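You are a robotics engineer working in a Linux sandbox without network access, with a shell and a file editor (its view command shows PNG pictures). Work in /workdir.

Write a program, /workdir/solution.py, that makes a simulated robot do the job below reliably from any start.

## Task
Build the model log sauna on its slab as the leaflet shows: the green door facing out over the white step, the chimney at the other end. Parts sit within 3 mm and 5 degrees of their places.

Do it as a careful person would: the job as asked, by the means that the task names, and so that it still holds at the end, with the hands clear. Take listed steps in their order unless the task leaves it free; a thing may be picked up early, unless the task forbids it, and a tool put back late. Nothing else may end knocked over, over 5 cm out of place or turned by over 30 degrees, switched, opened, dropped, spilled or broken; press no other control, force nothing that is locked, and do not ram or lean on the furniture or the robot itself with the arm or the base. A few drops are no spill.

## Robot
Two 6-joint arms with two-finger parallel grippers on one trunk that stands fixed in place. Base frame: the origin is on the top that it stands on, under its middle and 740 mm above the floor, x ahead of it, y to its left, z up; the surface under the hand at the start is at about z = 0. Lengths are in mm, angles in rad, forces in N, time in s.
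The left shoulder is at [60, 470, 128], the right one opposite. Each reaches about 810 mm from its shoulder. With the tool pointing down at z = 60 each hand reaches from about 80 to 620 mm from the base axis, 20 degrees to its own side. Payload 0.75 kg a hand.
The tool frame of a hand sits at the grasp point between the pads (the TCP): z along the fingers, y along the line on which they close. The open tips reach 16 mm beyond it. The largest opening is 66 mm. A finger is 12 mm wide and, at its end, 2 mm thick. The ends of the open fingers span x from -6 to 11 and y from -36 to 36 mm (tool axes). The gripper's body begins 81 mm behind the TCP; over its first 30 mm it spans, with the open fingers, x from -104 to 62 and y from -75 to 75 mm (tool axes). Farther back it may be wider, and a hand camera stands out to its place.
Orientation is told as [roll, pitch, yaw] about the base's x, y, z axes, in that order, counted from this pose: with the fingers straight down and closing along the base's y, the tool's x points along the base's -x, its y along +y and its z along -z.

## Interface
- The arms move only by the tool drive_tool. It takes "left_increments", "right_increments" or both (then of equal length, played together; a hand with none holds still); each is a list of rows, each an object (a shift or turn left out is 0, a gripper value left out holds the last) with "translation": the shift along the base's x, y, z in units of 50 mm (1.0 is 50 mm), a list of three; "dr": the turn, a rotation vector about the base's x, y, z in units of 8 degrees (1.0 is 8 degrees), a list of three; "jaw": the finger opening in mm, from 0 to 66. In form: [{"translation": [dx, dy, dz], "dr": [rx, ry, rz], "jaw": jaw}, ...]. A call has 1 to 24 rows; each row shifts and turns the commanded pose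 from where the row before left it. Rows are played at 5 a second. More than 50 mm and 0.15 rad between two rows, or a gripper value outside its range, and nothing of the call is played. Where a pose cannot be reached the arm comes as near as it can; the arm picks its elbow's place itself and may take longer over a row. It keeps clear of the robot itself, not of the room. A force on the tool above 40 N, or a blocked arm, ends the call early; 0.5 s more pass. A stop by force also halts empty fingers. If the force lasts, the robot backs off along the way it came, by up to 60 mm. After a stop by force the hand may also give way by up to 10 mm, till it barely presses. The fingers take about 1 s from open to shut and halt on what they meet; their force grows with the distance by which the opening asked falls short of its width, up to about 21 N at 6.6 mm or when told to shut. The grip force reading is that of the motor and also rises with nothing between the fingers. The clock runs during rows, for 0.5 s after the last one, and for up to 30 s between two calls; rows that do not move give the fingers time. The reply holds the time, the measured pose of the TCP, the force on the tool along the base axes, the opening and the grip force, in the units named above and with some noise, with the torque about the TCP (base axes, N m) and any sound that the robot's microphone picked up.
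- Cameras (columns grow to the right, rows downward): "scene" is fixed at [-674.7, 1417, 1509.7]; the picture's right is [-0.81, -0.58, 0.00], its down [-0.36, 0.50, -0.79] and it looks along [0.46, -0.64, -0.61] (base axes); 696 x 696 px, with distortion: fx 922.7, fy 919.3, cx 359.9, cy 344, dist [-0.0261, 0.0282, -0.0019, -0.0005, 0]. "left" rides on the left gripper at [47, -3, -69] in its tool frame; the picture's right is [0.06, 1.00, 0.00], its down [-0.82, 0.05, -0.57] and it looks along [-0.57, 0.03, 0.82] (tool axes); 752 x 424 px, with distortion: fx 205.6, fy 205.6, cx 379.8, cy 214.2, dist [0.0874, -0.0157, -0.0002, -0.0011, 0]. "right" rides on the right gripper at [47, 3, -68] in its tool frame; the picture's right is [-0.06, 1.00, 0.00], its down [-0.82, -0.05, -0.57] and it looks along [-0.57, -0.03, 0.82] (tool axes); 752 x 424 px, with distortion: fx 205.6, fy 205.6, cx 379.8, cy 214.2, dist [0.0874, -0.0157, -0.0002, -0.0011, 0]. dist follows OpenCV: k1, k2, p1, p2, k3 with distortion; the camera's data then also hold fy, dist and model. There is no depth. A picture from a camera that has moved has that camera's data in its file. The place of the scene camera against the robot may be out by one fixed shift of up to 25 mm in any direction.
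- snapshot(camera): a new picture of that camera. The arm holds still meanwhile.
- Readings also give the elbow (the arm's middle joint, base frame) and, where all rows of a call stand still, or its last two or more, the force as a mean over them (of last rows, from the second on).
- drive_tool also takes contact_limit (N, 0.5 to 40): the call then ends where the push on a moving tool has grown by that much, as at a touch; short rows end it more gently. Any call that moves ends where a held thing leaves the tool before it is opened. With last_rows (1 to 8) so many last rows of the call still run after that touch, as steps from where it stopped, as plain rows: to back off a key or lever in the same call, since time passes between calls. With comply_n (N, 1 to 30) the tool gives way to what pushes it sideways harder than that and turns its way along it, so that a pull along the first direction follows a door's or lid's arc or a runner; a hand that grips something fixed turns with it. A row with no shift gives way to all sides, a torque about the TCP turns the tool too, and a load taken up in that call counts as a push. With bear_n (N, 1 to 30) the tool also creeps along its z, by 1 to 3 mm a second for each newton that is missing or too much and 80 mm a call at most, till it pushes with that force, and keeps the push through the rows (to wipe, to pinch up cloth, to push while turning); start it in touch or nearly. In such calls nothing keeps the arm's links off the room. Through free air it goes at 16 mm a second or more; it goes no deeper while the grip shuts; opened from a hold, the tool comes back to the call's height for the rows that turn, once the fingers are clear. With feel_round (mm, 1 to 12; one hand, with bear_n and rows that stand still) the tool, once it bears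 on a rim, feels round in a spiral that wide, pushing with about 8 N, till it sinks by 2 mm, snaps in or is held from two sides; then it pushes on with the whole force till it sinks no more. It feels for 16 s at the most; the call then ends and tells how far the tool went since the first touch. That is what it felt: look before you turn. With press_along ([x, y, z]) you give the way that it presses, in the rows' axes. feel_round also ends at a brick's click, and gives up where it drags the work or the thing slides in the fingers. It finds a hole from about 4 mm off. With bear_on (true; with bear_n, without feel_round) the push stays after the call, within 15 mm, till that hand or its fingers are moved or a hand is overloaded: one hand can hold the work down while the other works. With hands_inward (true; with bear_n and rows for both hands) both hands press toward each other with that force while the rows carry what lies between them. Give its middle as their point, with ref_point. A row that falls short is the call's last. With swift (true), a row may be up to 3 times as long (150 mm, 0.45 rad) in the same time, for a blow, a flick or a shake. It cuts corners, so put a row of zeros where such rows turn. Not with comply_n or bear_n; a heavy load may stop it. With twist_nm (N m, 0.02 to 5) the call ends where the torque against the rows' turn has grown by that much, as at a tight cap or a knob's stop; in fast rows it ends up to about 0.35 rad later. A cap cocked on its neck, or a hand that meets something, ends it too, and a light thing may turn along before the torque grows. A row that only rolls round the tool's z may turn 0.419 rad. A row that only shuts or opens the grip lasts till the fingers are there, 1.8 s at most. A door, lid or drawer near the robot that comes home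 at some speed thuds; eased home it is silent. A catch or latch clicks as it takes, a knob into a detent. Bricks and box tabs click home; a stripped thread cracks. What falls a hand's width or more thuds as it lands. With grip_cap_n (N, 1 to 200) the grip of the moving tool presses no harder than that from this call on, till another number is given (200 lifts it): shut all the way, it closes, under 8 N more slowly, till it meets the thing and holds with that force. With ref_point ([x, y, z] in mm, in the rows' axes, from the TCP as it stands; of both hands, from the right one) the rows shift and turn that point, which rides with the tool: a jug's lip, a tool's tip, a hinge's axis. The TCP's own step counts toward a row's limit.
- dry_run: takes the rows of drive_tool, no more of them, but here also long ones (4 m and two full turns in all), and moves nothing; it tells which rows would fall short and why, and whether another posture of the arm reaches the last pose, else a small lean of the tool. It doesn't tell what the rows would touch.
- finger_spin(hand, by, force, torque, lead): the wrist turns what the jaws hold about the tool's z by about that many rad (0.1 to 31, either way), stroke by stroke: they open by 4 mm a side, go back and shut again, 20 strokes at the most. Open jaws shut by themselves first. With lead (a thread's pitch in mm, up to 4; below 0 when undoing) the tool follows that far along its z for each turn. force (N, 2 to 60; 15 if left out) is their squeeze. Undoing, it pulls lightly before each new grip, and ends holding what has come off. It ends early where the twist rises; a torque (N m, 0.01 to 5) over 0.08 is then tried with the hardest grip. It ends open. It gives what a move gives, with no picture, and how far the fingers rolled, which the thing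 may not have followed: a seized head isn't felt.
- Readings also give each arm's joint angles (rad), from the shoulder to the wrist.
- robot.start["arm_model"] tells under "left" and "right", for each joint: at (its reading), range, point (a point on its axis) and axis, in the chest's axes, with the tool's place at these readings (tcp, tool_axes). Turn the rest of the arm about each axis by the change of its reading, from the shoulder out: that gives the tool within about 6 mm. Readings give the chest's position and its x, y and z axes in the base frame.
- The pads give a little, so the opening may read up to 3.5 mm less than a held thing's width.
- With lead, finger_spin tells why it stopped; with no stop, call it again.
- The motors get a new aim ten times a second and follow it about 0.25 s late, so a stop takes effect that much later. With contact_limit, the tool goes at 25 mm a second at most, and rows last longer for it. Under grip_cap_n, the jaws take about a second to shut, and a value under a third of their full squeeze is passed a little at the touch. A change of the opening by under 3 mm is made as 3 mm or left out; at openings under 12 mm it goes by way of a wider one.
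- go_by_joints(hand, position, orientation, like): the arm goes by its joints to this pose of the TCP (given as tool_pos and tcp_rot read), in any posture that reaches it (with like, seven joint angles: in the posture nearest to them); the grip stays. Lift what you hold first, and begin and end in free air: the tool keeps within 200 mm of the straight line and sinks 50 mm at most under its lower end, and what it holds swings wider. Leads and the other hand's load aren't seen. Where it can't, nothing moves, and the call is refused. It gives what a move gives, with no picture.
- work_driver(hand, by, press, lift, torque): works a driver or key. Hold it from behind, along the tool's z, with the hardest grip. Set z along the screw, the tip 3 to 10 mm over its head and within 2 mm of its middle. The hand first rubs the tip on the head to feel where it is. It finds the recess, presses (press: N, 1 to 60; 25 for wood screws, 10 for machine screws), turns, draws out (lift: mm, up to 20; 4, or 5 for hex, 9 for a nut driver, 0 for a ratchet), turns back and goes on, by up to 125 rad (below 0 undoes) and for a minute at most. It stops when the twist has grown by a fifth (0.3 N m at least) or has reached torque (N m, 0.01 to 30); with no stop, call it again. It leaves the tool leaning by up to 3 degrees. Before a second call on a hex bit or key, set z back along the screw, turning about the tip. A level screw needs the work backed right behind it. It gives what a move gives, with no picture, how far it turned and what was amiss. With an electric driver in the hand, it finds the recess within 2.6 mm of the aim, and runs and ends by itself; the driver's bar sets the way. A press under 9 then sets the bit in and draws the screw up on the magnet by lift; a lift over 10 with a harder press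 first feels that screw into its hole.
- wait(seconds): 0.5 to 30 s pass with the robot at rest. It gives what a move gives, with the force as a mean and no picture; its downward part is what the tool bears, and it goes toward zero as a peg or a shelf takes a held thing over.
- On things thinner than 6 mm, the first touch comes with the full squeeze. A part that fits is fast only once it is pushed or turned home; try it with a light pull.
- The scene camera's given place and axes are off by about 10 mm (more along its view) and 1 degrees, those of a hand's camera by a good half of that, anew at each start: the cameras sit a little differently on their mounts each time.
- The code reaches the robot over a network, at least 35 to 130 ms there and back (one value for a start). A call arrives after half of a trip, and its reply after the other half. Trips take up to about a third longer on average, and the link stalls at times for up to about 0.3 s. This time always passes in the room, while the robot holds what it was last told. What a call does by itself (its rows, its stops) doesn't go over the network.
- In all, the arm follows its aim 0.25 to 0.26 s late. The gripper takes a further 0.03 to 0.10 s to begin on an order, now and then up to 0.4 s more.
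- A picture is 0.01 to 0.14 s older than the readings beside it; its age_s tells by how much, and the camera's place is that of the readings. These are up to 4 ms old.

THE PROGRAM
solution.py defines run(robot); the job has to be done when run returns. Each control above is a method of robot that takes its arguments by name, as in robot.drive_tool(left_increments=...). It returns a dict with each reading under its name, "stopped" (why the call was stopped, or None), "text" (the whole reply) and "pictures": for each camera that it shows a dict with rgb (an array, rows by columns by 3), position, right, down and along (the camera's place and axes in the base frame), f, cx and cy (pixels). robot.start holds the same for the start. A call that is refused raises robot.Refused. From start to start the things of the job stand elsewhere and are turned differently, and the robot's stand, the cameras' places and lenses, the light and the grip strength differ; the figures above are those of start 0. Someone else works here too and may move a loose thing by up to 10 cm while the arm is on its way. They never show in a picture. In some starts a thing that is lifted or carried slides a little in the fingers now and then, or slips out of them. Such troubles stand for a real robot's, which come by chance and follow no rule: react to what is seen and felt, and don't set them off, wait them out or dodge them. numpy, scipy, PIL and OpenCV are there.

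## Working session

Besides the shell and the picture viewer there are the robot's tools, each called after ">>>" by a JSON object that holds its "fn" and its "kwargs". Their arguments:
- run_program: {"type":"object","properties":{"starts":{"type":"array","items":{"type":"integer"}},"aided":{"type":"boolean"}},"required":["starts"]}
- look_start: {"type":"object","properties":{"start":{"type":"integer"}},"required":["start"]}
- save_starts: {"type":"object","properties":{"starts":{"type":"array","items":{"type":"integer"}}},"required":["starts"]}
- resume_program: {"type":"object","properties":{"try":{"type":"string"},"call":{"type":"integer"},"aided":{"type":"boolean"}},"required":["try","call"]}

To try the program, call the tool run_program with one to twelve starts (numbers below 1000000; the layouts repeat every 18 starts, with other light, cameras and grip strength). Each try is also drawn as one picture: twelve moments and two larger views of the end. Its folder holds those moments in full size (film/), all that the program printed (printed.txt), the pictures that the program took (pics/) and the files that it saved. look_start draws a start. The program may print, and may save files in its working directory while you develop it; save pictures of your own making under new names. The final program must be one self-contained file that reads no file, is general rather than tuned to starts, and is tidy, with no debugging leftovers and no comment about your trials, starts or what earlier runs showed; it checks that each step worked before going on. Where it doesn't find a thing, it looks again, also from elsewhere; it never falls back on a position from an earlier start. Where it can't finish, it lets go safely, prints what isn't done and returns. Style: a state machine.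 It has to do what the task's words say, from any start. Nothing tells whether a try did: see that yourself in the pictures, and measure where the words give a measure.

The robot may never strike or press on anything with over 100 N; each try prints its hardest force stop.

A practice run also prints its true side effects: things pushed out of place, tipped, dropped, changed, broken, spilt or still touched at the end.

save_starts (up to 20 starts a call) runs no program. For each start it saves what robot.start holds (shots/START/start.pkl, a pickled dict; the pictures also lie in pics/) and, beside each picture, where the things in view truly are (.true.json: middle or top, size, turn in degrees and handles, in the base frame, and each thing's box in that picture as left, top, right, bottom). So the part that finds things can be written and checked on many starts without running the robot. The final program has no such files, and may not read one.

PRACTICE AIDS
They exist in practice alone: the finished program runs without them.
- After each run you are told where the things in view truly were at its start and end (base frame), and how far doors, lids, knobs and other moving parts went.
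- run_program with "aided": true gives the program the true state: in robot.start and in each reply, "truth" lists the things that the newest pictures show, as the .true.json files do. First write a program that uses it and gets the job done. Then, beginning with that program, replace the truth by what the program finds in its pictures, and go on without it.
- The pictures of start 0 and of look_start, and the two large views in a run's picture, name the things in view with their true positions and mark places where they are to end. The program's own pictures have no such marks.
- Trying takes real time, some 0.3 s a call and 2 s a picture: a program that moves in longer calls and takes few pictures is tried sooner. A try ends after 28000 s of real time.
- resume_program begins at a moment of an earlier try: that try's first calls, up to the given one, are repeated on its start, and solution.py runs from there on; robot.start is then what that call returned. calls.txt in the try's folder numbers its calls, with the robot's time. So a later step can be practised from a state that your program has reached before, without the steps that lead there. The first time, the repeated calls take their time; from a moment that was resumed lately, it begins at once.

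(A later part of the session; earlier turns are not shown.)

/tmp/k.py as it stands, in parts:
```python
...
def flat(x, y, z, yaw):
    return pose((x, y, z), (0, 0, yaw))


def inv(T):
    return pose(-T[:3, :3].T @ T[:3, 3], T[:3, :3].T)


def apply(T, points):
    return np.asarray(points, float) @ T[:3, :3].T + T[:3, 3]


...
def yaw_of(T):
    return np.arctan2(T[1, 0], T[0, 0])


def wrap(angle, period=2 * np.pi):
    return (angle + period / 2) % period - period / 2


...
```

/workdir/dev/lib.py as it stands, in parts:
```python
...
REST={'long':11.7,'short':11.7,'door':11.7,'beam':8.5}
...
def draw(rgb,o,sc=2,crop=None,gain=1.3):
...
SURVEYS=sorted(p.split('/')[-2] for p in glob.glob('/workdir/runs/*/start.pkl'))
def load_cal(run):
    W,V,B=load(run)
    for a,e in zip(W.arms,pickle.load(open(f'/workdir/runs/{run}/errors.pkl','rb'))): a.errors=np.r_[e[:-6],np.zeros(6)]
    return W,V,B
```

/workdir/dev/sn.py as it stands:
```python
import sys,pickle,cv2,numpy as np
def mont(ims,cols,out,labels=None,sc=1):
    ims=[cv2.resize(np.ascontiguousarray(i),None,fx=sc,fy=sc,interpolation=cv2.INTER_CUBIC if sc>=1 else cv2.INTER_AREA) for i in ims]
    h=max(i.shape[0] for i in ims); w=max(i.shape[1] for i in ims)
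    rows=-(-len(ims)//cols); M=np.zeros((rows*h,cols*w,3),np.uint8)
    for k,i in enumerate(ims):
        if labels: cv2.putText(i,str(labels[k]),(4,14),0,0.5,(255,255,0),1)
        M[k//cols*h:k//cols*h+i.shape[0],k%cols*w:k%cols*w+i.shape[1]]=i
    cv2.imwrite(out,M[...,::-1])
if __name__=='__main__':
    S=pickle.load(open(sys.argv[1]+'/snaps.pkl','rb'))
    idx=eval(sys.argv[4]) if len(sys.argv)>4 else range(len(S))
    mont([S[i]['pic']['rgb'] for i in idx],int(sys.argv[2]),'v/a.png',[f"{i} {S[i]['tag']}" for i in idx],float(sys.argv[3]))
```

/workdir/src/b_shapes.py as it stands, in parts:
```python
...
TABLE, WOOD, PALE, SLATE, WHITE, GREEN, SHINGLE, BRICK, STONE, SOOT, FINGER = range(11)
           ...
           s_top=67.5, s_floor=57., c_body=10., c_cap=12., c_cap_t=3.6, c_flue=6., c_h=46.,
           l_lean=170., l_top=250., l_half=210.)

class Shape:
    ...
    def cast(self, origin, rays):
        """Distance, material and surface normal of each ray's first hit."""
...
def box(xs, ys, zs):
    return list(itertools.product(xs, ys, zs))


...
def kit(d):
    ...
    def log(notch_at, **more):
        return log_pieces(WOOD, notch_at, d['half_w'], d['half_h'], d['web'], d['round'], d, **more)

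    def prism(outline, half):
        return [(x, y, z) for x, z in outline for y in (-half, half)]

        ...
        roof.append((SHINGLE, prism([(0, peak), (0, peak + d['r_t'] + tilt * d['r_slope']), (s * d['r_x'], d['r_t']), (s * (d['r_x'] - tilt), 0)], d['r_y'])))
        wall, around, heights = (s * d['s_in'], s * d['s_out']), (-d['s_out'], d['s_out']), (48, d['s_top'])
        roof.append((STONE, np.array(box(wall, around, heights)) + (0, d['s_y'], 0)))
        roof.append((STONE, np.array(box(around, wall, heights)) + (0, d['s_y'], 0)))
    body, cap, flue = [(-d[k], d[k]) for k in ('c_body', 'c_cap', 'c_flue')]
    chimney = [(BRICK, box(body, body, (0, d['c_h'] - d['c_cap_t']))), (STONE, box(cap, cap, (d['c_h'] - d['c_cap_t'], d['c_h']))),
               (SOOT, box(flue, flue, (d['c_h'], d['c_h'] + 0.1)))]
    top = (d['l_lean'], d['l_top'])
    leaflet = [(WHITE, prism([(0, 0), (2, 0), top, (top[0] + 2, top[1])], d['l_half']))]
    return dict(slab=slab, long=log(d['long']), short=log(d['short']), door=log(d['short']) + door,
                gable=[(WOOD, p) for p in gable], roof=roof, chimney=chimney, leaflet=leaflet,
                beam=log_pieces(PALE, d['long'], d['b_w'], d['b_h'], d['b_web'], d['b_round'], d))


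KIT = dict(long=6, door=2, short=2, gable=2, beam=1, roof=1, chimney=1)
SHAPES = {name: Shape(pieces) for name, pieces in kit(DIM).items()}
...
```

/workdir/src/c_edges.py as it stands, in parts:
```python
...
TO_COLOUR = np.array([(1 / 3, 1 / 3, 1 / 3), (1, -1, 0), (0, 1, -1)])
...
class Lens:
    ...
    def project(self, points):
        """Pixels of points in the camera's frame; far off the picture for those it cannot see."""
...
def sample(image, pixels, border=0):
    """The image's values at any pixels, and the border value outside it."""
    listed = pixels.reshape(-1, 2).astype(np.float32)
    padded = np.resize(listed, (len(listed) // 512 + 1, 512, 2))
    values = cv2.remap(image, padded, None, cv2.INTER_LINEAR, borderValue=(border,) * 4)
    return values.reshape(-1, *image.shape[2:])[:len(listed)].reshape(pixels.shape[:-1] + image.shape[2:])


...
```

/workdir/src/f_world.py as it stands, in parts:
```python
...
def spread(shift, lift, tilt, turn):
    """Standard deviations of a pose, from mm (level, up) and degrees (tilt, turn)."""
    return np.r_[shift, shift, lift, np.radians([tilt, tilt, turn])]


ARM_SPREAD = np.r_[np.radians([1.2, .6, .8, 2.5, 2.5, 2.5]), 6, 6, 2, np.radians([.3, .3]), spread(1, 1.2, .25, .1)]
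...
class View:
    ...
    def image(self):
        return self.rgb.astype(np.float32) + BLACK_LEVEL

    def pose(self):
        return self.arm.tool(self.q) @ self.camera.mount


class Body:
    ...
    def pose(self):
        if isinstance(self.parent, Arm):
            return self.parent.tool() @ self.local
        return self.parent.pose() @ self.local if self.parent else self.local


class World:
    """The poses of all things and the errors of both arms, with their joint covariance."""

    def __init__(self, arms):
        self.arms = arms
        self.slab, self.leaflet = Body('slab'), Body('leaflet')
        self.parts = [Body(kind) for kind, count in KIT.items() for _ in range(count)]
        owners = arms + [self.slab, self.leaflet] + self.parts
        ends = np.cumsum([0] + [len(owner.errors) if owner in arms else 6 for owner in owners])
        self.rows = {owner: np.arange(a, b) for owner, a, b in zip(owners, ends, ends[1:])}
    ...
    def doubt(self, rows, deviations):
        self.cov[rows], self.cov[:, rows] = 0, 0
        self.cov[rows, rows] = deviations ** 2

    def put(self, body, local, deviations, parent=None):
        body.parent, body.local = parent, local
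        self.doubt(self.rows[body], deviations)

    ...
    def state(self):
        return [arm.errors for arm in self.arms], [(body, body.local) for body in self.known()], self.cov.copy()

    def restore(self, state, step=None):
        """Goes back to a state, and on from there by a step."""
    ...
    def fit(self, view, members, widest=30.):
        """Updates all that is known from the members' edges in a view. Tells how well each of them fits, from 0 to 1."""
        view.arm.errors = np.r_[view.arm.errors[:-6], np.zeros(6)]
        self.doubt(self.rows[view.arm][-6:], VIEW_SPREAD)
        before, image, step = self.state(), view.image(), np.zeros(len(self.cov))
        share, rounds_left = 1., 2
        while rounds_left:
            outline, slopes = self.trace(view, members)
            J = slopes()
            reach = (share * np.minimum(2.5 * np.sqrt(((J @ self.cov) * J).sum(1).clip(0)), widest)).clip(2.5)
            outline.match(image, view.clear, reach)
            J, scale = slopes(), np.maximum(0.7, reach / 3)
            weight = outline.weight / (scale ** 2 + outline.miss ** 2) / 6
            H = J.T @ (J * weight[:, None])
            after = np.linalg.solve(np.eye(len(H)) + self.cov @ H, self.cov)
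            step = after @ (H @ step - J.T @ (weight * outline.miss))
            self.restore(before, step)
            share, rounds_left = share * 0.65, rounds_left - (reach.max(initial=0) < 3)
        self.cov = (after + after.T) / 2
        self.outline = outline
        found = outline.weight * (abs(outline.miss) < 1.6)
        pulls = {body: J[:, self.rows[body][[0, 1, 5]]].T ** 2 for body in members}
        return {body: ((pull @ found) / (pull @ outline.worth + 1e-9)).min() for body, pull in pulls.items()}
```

View /workdir/v/a.png

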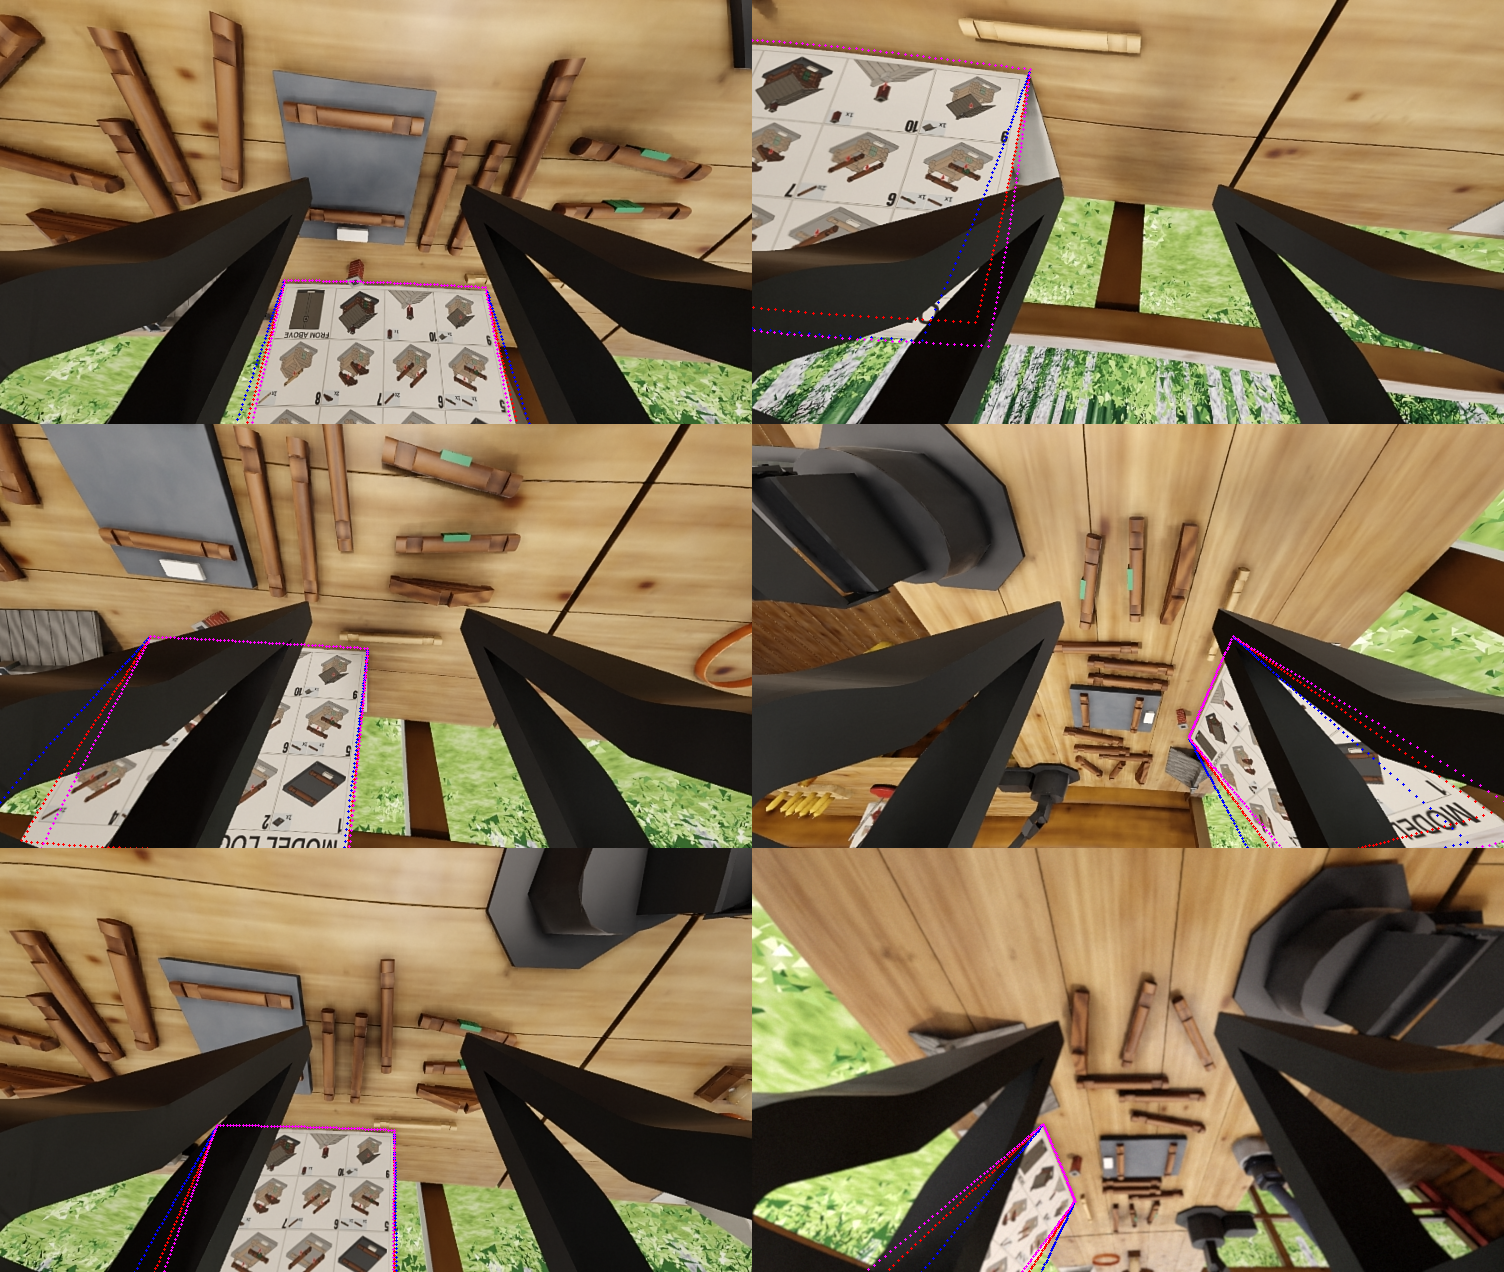

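```bash
cd /workdir; export OMP_NUM_THREADS=1 OPENBLAS_NUM_THREADS=1; python3 - <<'E'
s=open('src/b_shapes.py').read()
s=s.replace("l_lean=170., l_top=250., l_half=210.","l_lean=170., l_top=295., l_half=210.")
s=s.replace("""    leaflet = [(WHITE, prism([(0, 0), (2, 0), top, (top[0] + 2, top[1])], d['l_half']))]""","""    leaflet = [(WHITE, prism([(0, 0), (2, 0), top, (top[0] + 2, top[1])], d['l_half'])),
               (WHITE, box((1, 190), (-d['l_half'], d['l_half']), (0, 2)))]""")
open('src/b_shapes.py','w').write(s)
E
cat > src/g_find.py <<'E'
# ---------------------------------------------------------------- finding things

CELL = 2.5
GRID = np.stack(np.meshgrid(np.arange(-60, 800, CELL), np.arange(-760, 760, CELL), indexing='ij'), -1)
ARM_FEET = [((60, 470), 108), ((60, -470), 108), ((-50, 470), 70), ((-50, -470), 70), ((0, 0), 55)]

# For each kind: the tint that shows it, the height at which it is sought, and the turns that look alike there.
LOOKS = dict(slab=('grey', 17, 2), leaflet=('grey', 1, 1), roof=('grey', 12, 4), chimney=('brick', 20, 1), door=('wood', 11, 2),
             gable=('wood', 14, 1), long=('wood', 11, 1), short=('wood', 11, 1), beam=('pale', 12, 1))


def on_table(points):
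    inside = (points[..., 0] > -50) & (points[..., 0] < 750) & (abs(points[..., 1]) < 720)
    for middle, radius in ARM_FEET:
        inside &= np.linalg.norm(points[..., :2] - middle, axis=-1) > radius
    return inside


def ramp(value, low, high):
    return ((value - low) / (high - low)).clip(0, 1)


def tinted(view, tint, scene):
    """How much each pixel shows a tint, judged against the table's colour; and which pixels the scene leaves unexplained."""
    eye, rays, size = view.pose(), view.lens.rays, tuple(view.lens.size)
    free = np.isinf(cast([(shape, inv(eye) @ T) for shape, T in scene], rays.reshape(-1, 3))[0]).reshape(rays.shape[:2])
    free = cv2.resize(free.astype(np.float32), size) * view.clear > 0.9
    rays = rays @ eye[:3, :3].T
    table = on_table(eye[:3, 3] - rays * eye[2, 3] / np.minimum(rays[..., 2:], -1e-3)) & free[1::4, 1::4]
    if table.sum() < 200:
        return np.zeros(free.shape + (2,), np.float32)
    colour = np.log(cv2.GaussianBlur(view.image(), (0, 0), 0.8)) @ TO_COLOUR.T.astype(np.float32)
    light, red, yellow = np.moveaxis(colour - np.median(colour[1::4, 1::4][table], 0), -1, 0)
    red = red - 0.55 * yellow
    if tint == 'pale':
        value = ramp(light - cv2.GaussianBlur(light, (0, 0), 10), 0, 0.15) * ramp(abs(red), 0.1, 0.05) * ramp(yellow, -0.25, -0.18)
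    else:
        value = dict(grey=ramp(yellow, -0.1, -0.2), brick=ramp(red, 0.24, 0.36),
                     wood=np.maximum(ramp(red, 0.04, 0.1), ramp(red, -0.1, -0.2)))[tint]
    return np.dstack([value * free, free]).astype(np.float32)


def tint_map(views, tint, height, scene):
    """A top view of a tint in a level plane; steep and near views count most."""
    plane, total = np.dstack([GRID, np.full(GRID.shape[:2], height)]), np.zeros(GRID.shape[:2] + (2,))
    for view in views:
        eye = view.pose()
        points = apply(inv(eye), plane)
        weight = (300 * (eye[2, 3] - height) / (points ** 2).sum(-1)) ** 4
        total += sample(tinted(view, tint, scene), view.lens.project(points)) * weight[..., None]
    return (total[..., 0] + 2e-4) / (total[..., 1] + 1e-3) * on_table(GRID)


def stencil(shape, rest, height, yaw):
    """Weights that give 1 on a map that shows just the shape's section, and 0 on an even one."""
    corners = apply(rest, shape.points)
    low, high = corners[:, :2].min(0), corners[:, :2].max(0)
    count = int(np.linalg.norm(np.maximum(-low, high) + 12) / CELL)
    cells = np.stack(np.meshgrid(*[np.arange(-count, count + 1) * CELL] * 2, indexing='ij'), -1) @ flat(0, 0, 0, yaw)[:2, :2]
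    beyond = np.maximum(low - cells, cells - high)
    inside = ramp(beyond.max(-1), 0, -CELL)
    rims = [ramp(abs(beyond[..., k] - 7), 5, 2.5) * (beyond[..., 1 - k] < 0) for k in (0, 1)]
    return (inside / inside.sum() - sum(rim / rim.sum() for rim in rims) / 2).astype(np.float32)


def peaks(image, shape, rest, height, period, count):
    """The best matches of a shape on a map, as (response, pose)."""
    yaws = np.arange(-period / 2, period / 2, np.radians(5))
    responses = np.array([cv2.filter2D(image.astype(np.float32), -1, stencil(shape, rest, height, yaw), borderType=cv2.BORDER_CONSTANT)
                          for yaw in yaws])
    best, found = responses.max(0), []
    for _ in range(count):
        cell = np.unravel_index(best.argmax(), best.shape)
        found.append((best[cell], flat(*GRID[cell], 0, yaws[responses[:, cell[0], cell[1]].argmax()])))
        offset = (GRID - GRID[cell]) @ found[-1][1][:2, :2]
        best[(abs(offset) < np.maximum(0.4 * np.ptp(apply(rest, shape.points)[:, :2], axis=0), 20)).all(-1)] = 0
    return found
E
cat > dev/f1.py <<'E'
exec(open('dev/lib.py').read())
ims=[]
for run in SURVEYS:
    W,V,B=load_cal(run); scene=[]; print(run)
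    for kind in LOOKS:
        t=time.time(); tint,h,alike=LOOKS[kind]; m=tint_map(V,tint,h,scene); t1=time.time()
        rest=pose((0,0,REST.get(kind,0))); n=KIT.get(kind,1)
        P=peaks(m,SHAPES[kind],rest,h,np.pi,(12 if tint=='wood' else 3)); out=[]
        for r,T in P:
            k,X=min(B,key=lambda b:np.linalg.norm(b[1][:2,3]-T[:2,3])); d=np.linalg.norm(X[:2,3]-T[:2,3])
            out.append('%.2f'%r+(f':{k[:2]}{d:.0f}/{np.degrees(wrap(yaw_of(T)-yaw_of(X),np.pi/2)):.0f}' if d<40 else f'@{T[0,3]:.0f},{T[1,3]:.0f}'))
        print(' ',kind,round(t1-t,1),round(time.time()-t1,1),*out)
        if kind in('slab','chimney','door','beam'): ims.append(np.dstack([(m[::-1,::-1]*255).astype(np.uint8)]*3))
        if kind=='leaflet': scene.append((SHAPES[kind],P[0][1]))
        elif kind not in('door','gable','long'): scene+=[(SHAPES[k],T) for k,T in B if LOOKS[k][0]==tint and (k==kind or tint=='wood')]
mont(ims,4,'v/a.png',sc=.75)
E
python3 dev/f1.py
```

```text
008_start31
  slab 2.1 1.5 0.84:ro12/1 0.72:sl2/-2 0.61@632,-138
  leaflet 2.1 1.5 0.58@530,0 0.52@522,-495 0.41@665,-585
  roof 2.3 1.4 0.79:ro4/1 0.39@685,-495 0.33@548,-398
  chimney 2.4 0.7 0.48:ch6/-3 0.19:lo35/-42 0.16:lo15/43
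  door 2.4 1.0 0.84:sh4/-1 0.83:do2/-2 0.81:do0/-1 0.79:ga4/1 0.78:sh0/2 0.68:lo17/-0 0.68:lo18/-3 0.67:ga1/2 0.67:lo21/-2 0.66:lo17/1 0.60:lo18/1 0.57:lo24/-1
  gable 2.5 0.9 0.82:sh1/-1 0.79:do1/-2 0.78:do0/-1 0.75:ga1/1 0.74:sh3/2 0.67:lo18/-3 0.64:ga2/-3 0.63:lo17/-0 0.63:lo19/-2 0.63:lo17/1 0.55:lo18/1 0.54@305,-710
  long 2.5 1.0 0.83:lo1/-2 0.83:lo0/-3 0.83:do3/-2 0.81:sh6/-1 0.78:lo3/1 0.77:do8/-1 0.77:lo1/1 0.77:sh7/2 0.76:lo2/-0 0.70:ga1/1 0.65:ga5/2 0.65:lo4/-1
  short 2.6 0.9 0.82:sh1/-1 0.80:do1/-2 0.80:do0/-1 0.76:ga1/1 0.76:sh3/2 0.66:lo18/-3 0.65:ga2/-3 0.64:lo17/-0 0.63:lo21/-2 0.63:lo21/1 0.56:lo18/1 0.54:lo24/4
  beam 3.9 0.9 0.74:be2/2 0.58@30,-338 0.58@675,625
009_start24
  slab 1.8 1.5 0.82:ro11/0 0.77:sl0/1 0.58@638,172
  leaflet 2.0 1.5 0.83@558,45 0.53@658,-190 0.51@568,-380
  roof 2.3 1.4 0.80:ro3/0 0.42@665,-288 0.32@495,-288
  chimney 2.4 0.7 0.41:ch5/-44 0.25:ga32/-40 0.18@662,-700
  door 2.5 1.0 0.84:sh1/-3 0.82:do2/-0 0.78:do3/-0 0.78:sh1/1 0.71:ga2/-0 0.65:lo21/2 0.64:lo18/-0 0.62:lo16/-0 0.61:lo16/-0 0.58:lo18/-0 0.58:lo16/3 0.56:ga2/3
  gable 2.4 1.0 0.83:sh3/-3 0.81:do1/-0 0.76:sh4/-4 0.75:do3/-0 0.70:ga2/-0 0.62:lo18/-3 0.62:lo20/-0 0.60:lo17/-5 0.59:lo16/-0 0.57:ga18/-0 0.53:lo22/-7 0.53:lo20/-5
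  long 2.6 1.1 0.82:lo3/-0 0.81:lo3/-0 0.80:sh3/-3 0.79:lo0/-0 0.78:do1/-0 0.75:lo4/-0 0.75:do2/-0 0.74:sh3/1 0.73:lo2/3 0.71:lo1/2 0.63:ga2/-0 0.51@358,-705
  short 2.4 1.1 0.85:sh3/-3 0.82:do1/-0 0.77:sh4/-4 0.75:do3/-0 0.70:ga2/-0 0.62:lo21/2 0.62:lo20/-0 0.61:lo17/-5 0.59:lo18/-0 0.58:ga18/-0 0.55:lo16/3 0.54:lo18/-0
  beam 4.1 0.9 0.67@192,595 0.65:be1/2 0.63@202,-595
010_start20
  slab 1.9 1.4 0.86:ro8/-0 0.80:sl0/1 0.59@640,-112
  leaflet 2.1 1.6 0.86@558,20 0.48@565,-482 0.44@468,-345
  roof 2.2 1.4 0.81:ro5/-0 0.35@640,-435 0.35@542,-298
  chimney 2.4 0.7 0.65:ch5/-27 0.20:lo39/44 0.18:ga22/-41
  door 2.3 0.9 0.87:sh3/1 0.83:sh2/1 0.78:do3/-1 0.78:do3/-2 0.77:ga3/-1 0.77:ga0/0 0.61:lo19/-1 0.61:lo18/-0 0.59:lo18/-2 0.59:lo16/-1 0.57:lo17/1 0.56:lo19/-0
  gable 2.5 1.0 0.87:sh1/1 0.83:sh2/1 0.77:do3/-1 0.75:do1/-2 0.72:ga0/0 0.70:ga4/-1 0.58:lo18/-5 0.58:lo19/4 0.57:lo18/-2 0.55:lo21/-9 0.55@462,-618 0.54:lo20/9
  long 2.4 1.1 0.83:sh2/1 0.81:sh1/1 0.80:do3/-2 0.79:lo2/-1 0.75:lo2/1 0.75:lo2/-2 0.72:lo1/-0 0.71:lo2/-1 0.71:ga6/-1 0.71:ga5/0 0.70:lo0/-0 0.70:do11/-1
  short 2.5 1.0 0.87:sh1/1 0.84:sh2/1 0.78:do1/-1 0.77:do1/-2 0.74:ga0/0 0.72:ga4/-1 0.59:lo19/4 0.58:lo20/-5 0.57:lo18/-2 0.57:lo21/-9 0.56@462,-618 0.56:lo16/-1
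  beam 3.8 0.8 0.85:be2/-0 0.55@25,-360 0.53@-40,-138
010_start28
  slab 1.8 1.5 0.89:ro9/1 0.74:sl2/2 0.60@640,220
  leaflet 2.1 1.5 0.58@555,88 0.49@510,-368 0.48@495,-195
  roof 2.1 1.3 0.85:ro6/1 0.35@595,-365 0.33@585,-195
  chimney 2.4 0.8 0.67:ch7/38 0.25@215,238 0.19@178,232
  door 2.6 0.9 0.84:do2/2 0.84:sh2/1 0.75:ga2/3 0.74:sh2/-0 0.74:do2/-0 0.72:ga3/-1 0.64:lo20/-2 0.63:lo17/2 0.62:lo23/3 0.61@180,-618 0.59:lo17/-4 0.59:lo20/2
  gable 2.5 0.9 0.84:do2/2 0.80:sh1/1 0.74:sh2/-0 0.73:do2/-0 0.69:ga2/-2 0.67@180,-618 0.67:ga3/-1 0.61:lo20/-2 0.60:lo20/3 0.59:lo17/-4 0.57:lo17/2 0.56:lo17/2
  long 2.5 1.1 0.81:sh7/-0 0.80:sh3/1 0.79:do1/2 0.78:lo1/1 0.78:lo1/2 0.77:do9/-0 0.75:lo2/2 0.73:lo3/3 0.73:lo2/2 0.71:lo1/-2 0.68:ga2/3 0.60:ga13/-1
  short 2.3 0.9 0.84:do2/2 0.82:sh1/1 0.75:sh2/-0 0.73:do2/-0 0.70:ga2/-2 0.67:ga3/-1 0.67@180,-620 0.61:lo23/3 0.61:lo20/-2 0.59:lo17/2 0.58:lo20/2 0.57:lo17/-4
  beam 4.0 0.9 0.80:be0/-2 0.58@195,592 0.58@585,595
```

View /workdir/v/a.png

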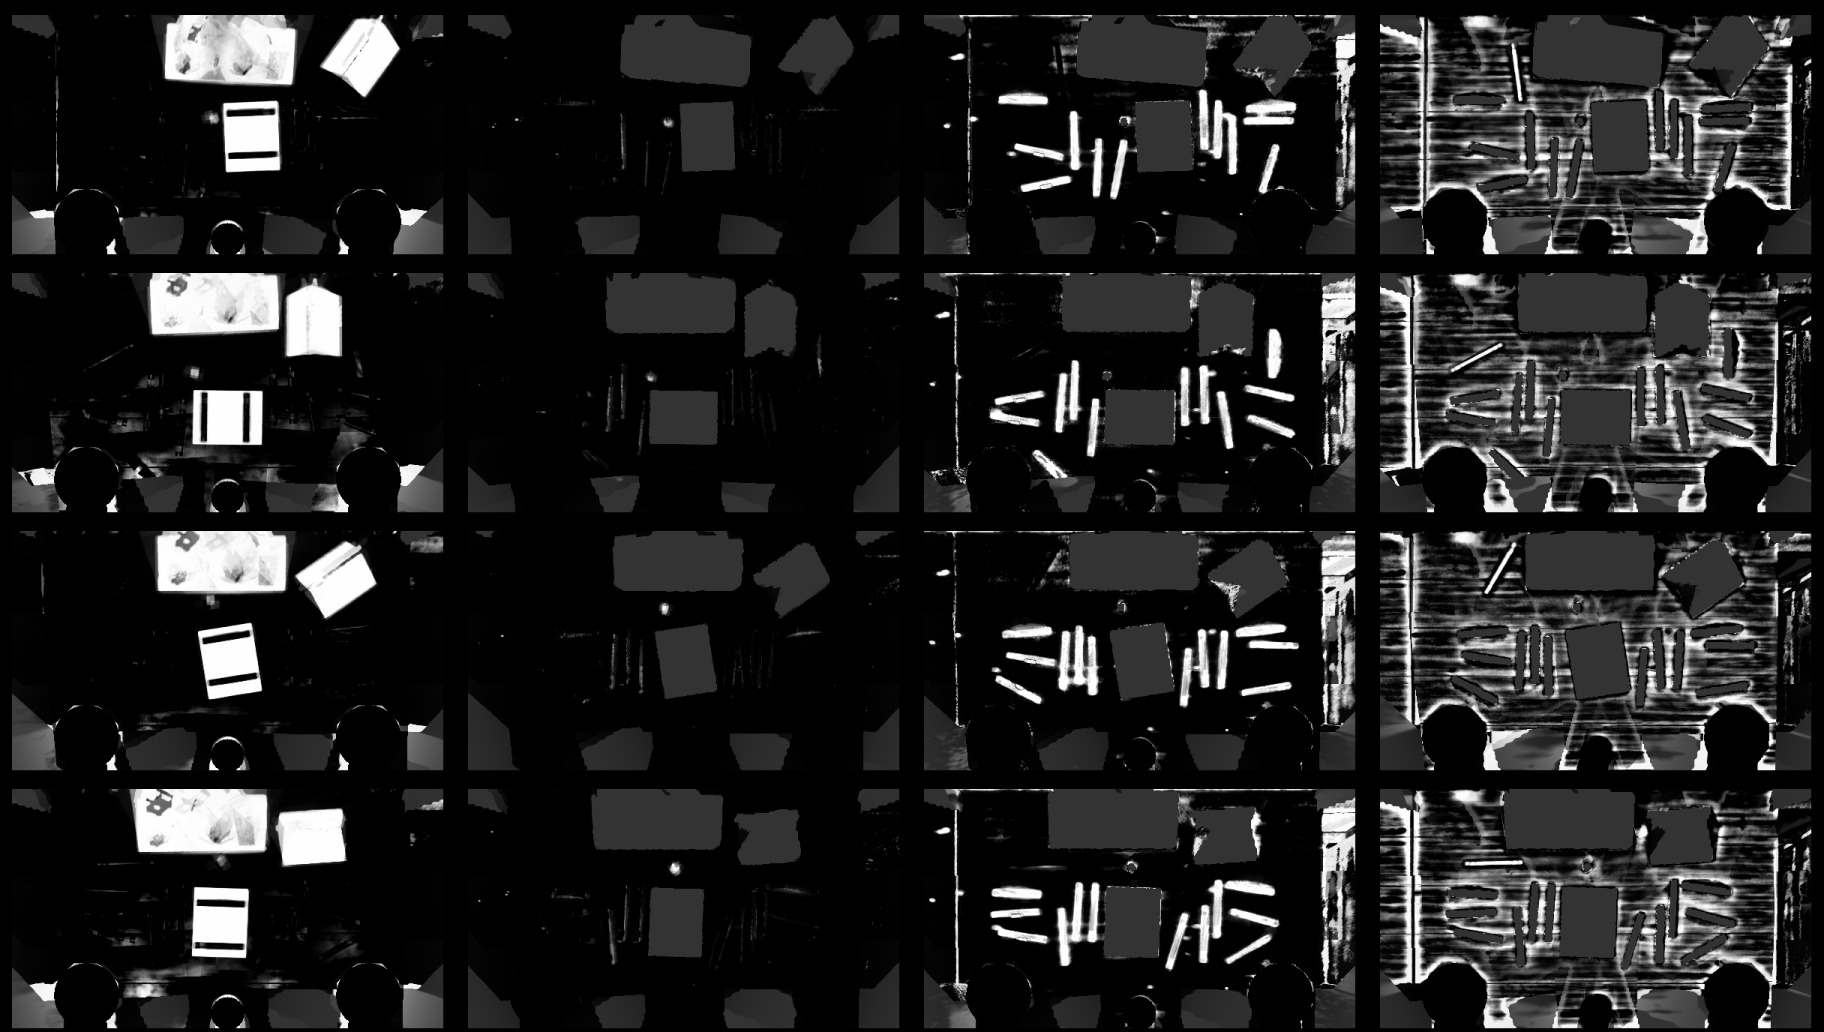

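```bash
cd /workdir; export OMP_NUM_THREADS=1 OPENBLAS_NUM_THREADS=1; python3 - <<'E'
s=open('src/f_world.py').read()
a=s.index("        self.outline = outline\n")
s=s[:a]+'''        self.outline = outline
        marks = np.c_[outline.weight * (abs(outline.miss) < 1.6), outline.worth]
        return {body: Tally(np.c_[J[:, self.rows[body][[0, 1, 5]]] ** 2, outline.body == body].T @ marks) for body in members}
'''
s=s.replace('''class World:
''','''class Tally:
    """Edge points found and expected: those that fix a thing along x, along y and in turn, and all of them."""

    def __init__(self, sums):
        self.sums = sums
        self.score = (sums[:3, 0] / (sums[:3, 1] + 1e-9)).min()
        self.seen, self.merit = sums[3, 1], 3 * sums[3, 0] - 2 * sums[3, 1]


class World:
''').replace("Tells how well each of them fits, from 0 to 1.","Gives a tally for each of them.")
open('src/f_world.py','w').write(s)
E
cat >> src/g_find.py <<'E'


def sight_of(view, points):
    """How well a view shows these points, leaving other things aside: 1 for all of them from 100 mm."""
    points = apply(inv(view.pose()), points)
    return (sample(view.clear, view.lens.project(points)) * 100 / np.linalg.norm(points, axis=1)).mean()


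def try_pose(world, views, body, T, deviations):
    """Puts a thing at a guessed pose and fits it to the views that show it best."""
    world.put(body, T, deviations)
    best = sorted(views, key=lambda view: -sight_of(view, apply(T, body.shape.points)))[:3]
    return Tally(sum(world.fit(view, [body])[body].sums for view in best))
E
cat > dev/f2.py <<'E'
exec(open('dev/lib.py').read())
for run in SURVEYS[:3]:
    W,V,B=load_cal(run); W.put(W.slab,B[0][1],spread(.3,.1,.05,.2)); print(run)
    for a in W.arms: W.doubt(W.rows[a][:-6],ARM_SPREAD/8)
    rng=np.random.default_rng(0); P={p.kind:p for p in W.parts}; P['slab']=W.slab; t=time.time()
    for k,T in B:
        if k=='long' and rng.random()<.5: continue
        out=[]
        hy=[(k,0)]+dict(long=[('short',0),('gable',0)],short=[('door',0),('gable',0),('long',0)],door=[('door',2),('short',0),('long',0)],gable=[('short',0),('long',0)],roof=[('roof',1),('roof',2)],slab=[('slab',2),('roof',0)],chimney=[('chimney',.25),('chimney',.5)]).get(k,[])
        for kk,q in hy:
            st=W.state(); X=flat(*T[:2,3]+rng.normal(0,2,2),REST.get(kk,0),yaw_of(T)+q*np.pi/2+rng.normal(0,.02))
            r=try_pose(W,V,P[kk],X,spread(4,.1,.2,10 if kk=='chimney' else 2.5)); d=np.linalg.norm(P[kk].pose()[:2,3]-T[:2,3])
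            out.append(f'{kk}{q}: {r.score:.2f} {r.merit:.0f}/{r.seen:.0f} d{d:.1f} |'); P[kk].local=None; W.restore(st)
        print('  ',*out)
    print(time.time()-t)
E
python3 dev/f2.py
```

```text
008_start31
   slab0: 0.93 723/772 d0.2 | slab2: 0.46 -218/770 d0.4 | roof0: 0.14 -664/438 d2.1 |
   long0: 0.84 156/253 d0.5 | short0: 0.40 59/213 d1.3 | gable0: 0.30 -154/239 d3.0 |
   door0: 0.83 95/205 d0.7 | door2: 0.64 -10/201 d0.3 | short0: 0.72 40/191 d1.1 | long0: 0.29 -73/210 d0.6 |
   short0: 0.76 85/194 d0.7 | door0: 0.71 46/202 d0.3 | gable0: 0.36 -180/224 d0.2 | long0: 0.25 -65/207 d1.2 |
   long0: 0.70 15/112 d1.8 | short0: 0.33 -9/168 d1.3 | gable0: 0.34 -180/211 d2.2 |
   door0: 0.56 -8/155 d0.9 | door2: 0.46 -58/156 d0.5 | short0: 0.52 -34/181 d1.5 | long0: 0.26 -150/162 d2.5 |
   short0: 0.82 75/176 d0.3 | door0: 0.69 12/196 d0.5 | gable0: 0.30 -148/218 d2.1 | long0: 0.22 -34/192 d2.9 |
   long0: 0.75 22/140 d0.9 | short0: 0.22 -22/127 d1.5 | gable0: 0.19 -78/159 d3.6 |
   gable0: 0.86 139/198 d1.4 | short0: 0.44 -44/184 d1.2 | long0: 0.23 -131/202 d0.9 |
   gable0: 0.62 58/201 d1.4 | short0: 0.32 -145/177 d1.1 | long0: 0.21 -215/183 d2.3 |
   beam0: 0.84 58/87 d2.0 |
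   roof0: 0.86 269/447 d0.5 | roof1: 0.08 -654/404 d2.7 | roof2: 0.81 196/440 d0.5 |
   chimney0: 0.90 135/176 d1.4 | chimney0.25: 0.85 132/162 d0.1 | chimney0.5: 0.19 -144/160 d1.5 |
11.322274923324585
009_start24
   slab0: 0.97 624/714 d0.1 | slab2: 0.58 -164/745 d0.3 | roof0: 0.08 -491/365 d2.8 |
   long0: 0.76 123/225 d0.2 | short0: 0.22 23/205 d0.8 | gable0: 0.10 -153/247 d0.7 |
   door0: 0.70 48/174 d0.8 | door2: 0.57 -34/171 d0.5 | short0: 0.59 -3/161 d0.2 | long0: 0.17 -105/184 d1.0 |
   short0: 0.43 -21/183 d0.5 | door0: 0.40 -77/198 d0.1 | gable0: 0.42 -72/182 d3.1 | long0: 0.17 -89/175 d2.6 |
   long0: 0.80 70/132 d1.7 | short0: 0.25 55/165 d2.1 | gable0: 0.19 -144/199 d1.5 |
   door0: 0.90 138/180 d0.7 | door2: 0.69 30/185 d0.6 | short0: 0.81 86/174 d1.3 | long0: 0.24 -40/183 d0.4 |
   short0: 0.85 98/138 d0.7 | door0: 0.79 56/146 d0.9 | gable0: 0.44 -42/155 d1.6 | long0: 0.19 -14/164 d3.0 |
   long0: 0.87 118/141 d0.2 | short0: 0.35 69/158 d1.7 | gable0: 0.22 -173/200 d2.7 |
   gable0: 0.69 18/125 d1.0 | short0: 0.45 -50/122 d1.2 | long0: 0.24 -89/132 d2.8 |
   gable0: 0.77 89/201 d1.1 | short0: 0.46 -63/154 d0.5 | long0: 0.12 -174/169 d1.9 |
   beam0: 0.66 11/132 d1.8 |
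   roof0: 0.91 287/407 d1.2 | roof1: 0.10 -573/382 d2.1 | roof2: 0.70 132/437 d1.3 |
   chimney0: 0.93 120/153 d0.7 | chimney0.25: 0.93 118/153 d0.9 | chimney0.5: 0.25 -149/160 d0.8 |
9.66700553894043
010_start20
   slab0: 0.96 636/737 d0.2 | slab2: 0.57 -73/689 d0.4 | roof0: 0.10 -834/542 d2.4 |
   long0: 0.56 -41/135 d1.7 | short0: 0.30 -78/127 d3.0 | gable0: 0.25 -156/183 d1.0 |
   door0: 0.63 46/154 d2.6 | door2: 0.51 -13/133 d2.4 | short0: 0.57 12/133 d0.7 | long0: 0.16 -129/142 d1.3 |
   short0: 0.73 25/130 d1.0 | door0: 0.66 -7/147 d1.2 | gable0: 0.59 -32/170 d2.0 | long0: 0.22 -51/141 d1.1 |
   long0: 0.56 -5/170 d1.7 | short0: 0.18 -62/150 d2.1 | gable0: 0.16 -162/186 d2.4 |
   door0: 0.74 49/182 d2.2 | door2: 0.61 -28/171 d0.7 | short0: 0.70 33/169 d2.3 | long0: 0.22 -92/136 d2.0 |
   short0: 0.88 132/190 d1.2 | door0: 0.63 22/215 d0.8 | gable0: 0.45 -12/206 d1.2 | long0: 0.29 19/216 d1.2 |
   long0: 0.64 25/171 d0.1 | short0: 0.14 -37/152 d0.7 | gable0: 0.17 -66/168 d4.1 |
   gable0: 0.43 32/198 d0.7 | short0: 0.25 -140/186 d1.3 | long0: 0.14 -242/240 d1.5 |
   gable0: 0.43 8/197 d1.0 | short0: 0.28 -129/184 d1.8 | long0: 0.18 -217/218 d2.2 |
   beam0: 0.34 -8/141 d1.8 |
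   roof0: 0.85 247/398 d0.7 | roof1: 0.13 -595/402 d0.7 | roof2: 0.83 153/382 d0.4 |
   chimney0: 0.76 84/184 d1.5 | chimney0.25: 0.73 63/187 d0.4 | chimney0.5: 0.24 -157/182 d0.8 |
9.953960657119751
```

```bash
cd /workdir; export OMP_NUM_THREADS=1 OPENBLAS_NUM_THREADS=1; cat > dev/f3.py <<'E'
exec(open('dev/lib.py').read())
ims=[];L=[]
for run,idx in (('010_start20',[11,12,13,3]),('009_start24',[4])):
    W,V,B=load_cal(run); W.put(W.slab,B[0][1],spread(.3,.1,.05,.2))
    for a in W.arms: W.doubt(W.rows[a][:-6],ARM_SPREAD/8)
    P={p.kind:p for p in W.parts}
    for i in idx:
        k,T=B[i]; st=W.state(); b=P[k]; W.put(b,T,spread(4,.1,.2,2.5))
        for v in sorted(V, key=lambda view: -sight_of(view, apply(T, b.shape.points)))[:3]:
            r=W.fit(v,[b])[b]; o=W.outline; c=o.pixel.mean(0).astype(int); x0=int(np.clip(c[0]-100,0,552)); y0=int(np.clip(c[1]-60,0,304))
            ims.append(draw(v.rgb,o,3,(x0,y0,x0+200,y0+120))); L.append(f'{k} v{V.index(v)} {r.sums[:,0]/r.sums[:,1]}')
        b.local=None; W.restore(st)
mont(ims,3,'v/a.png',L)
E
python3 dev/f3.py
```

```text
(no output)
```

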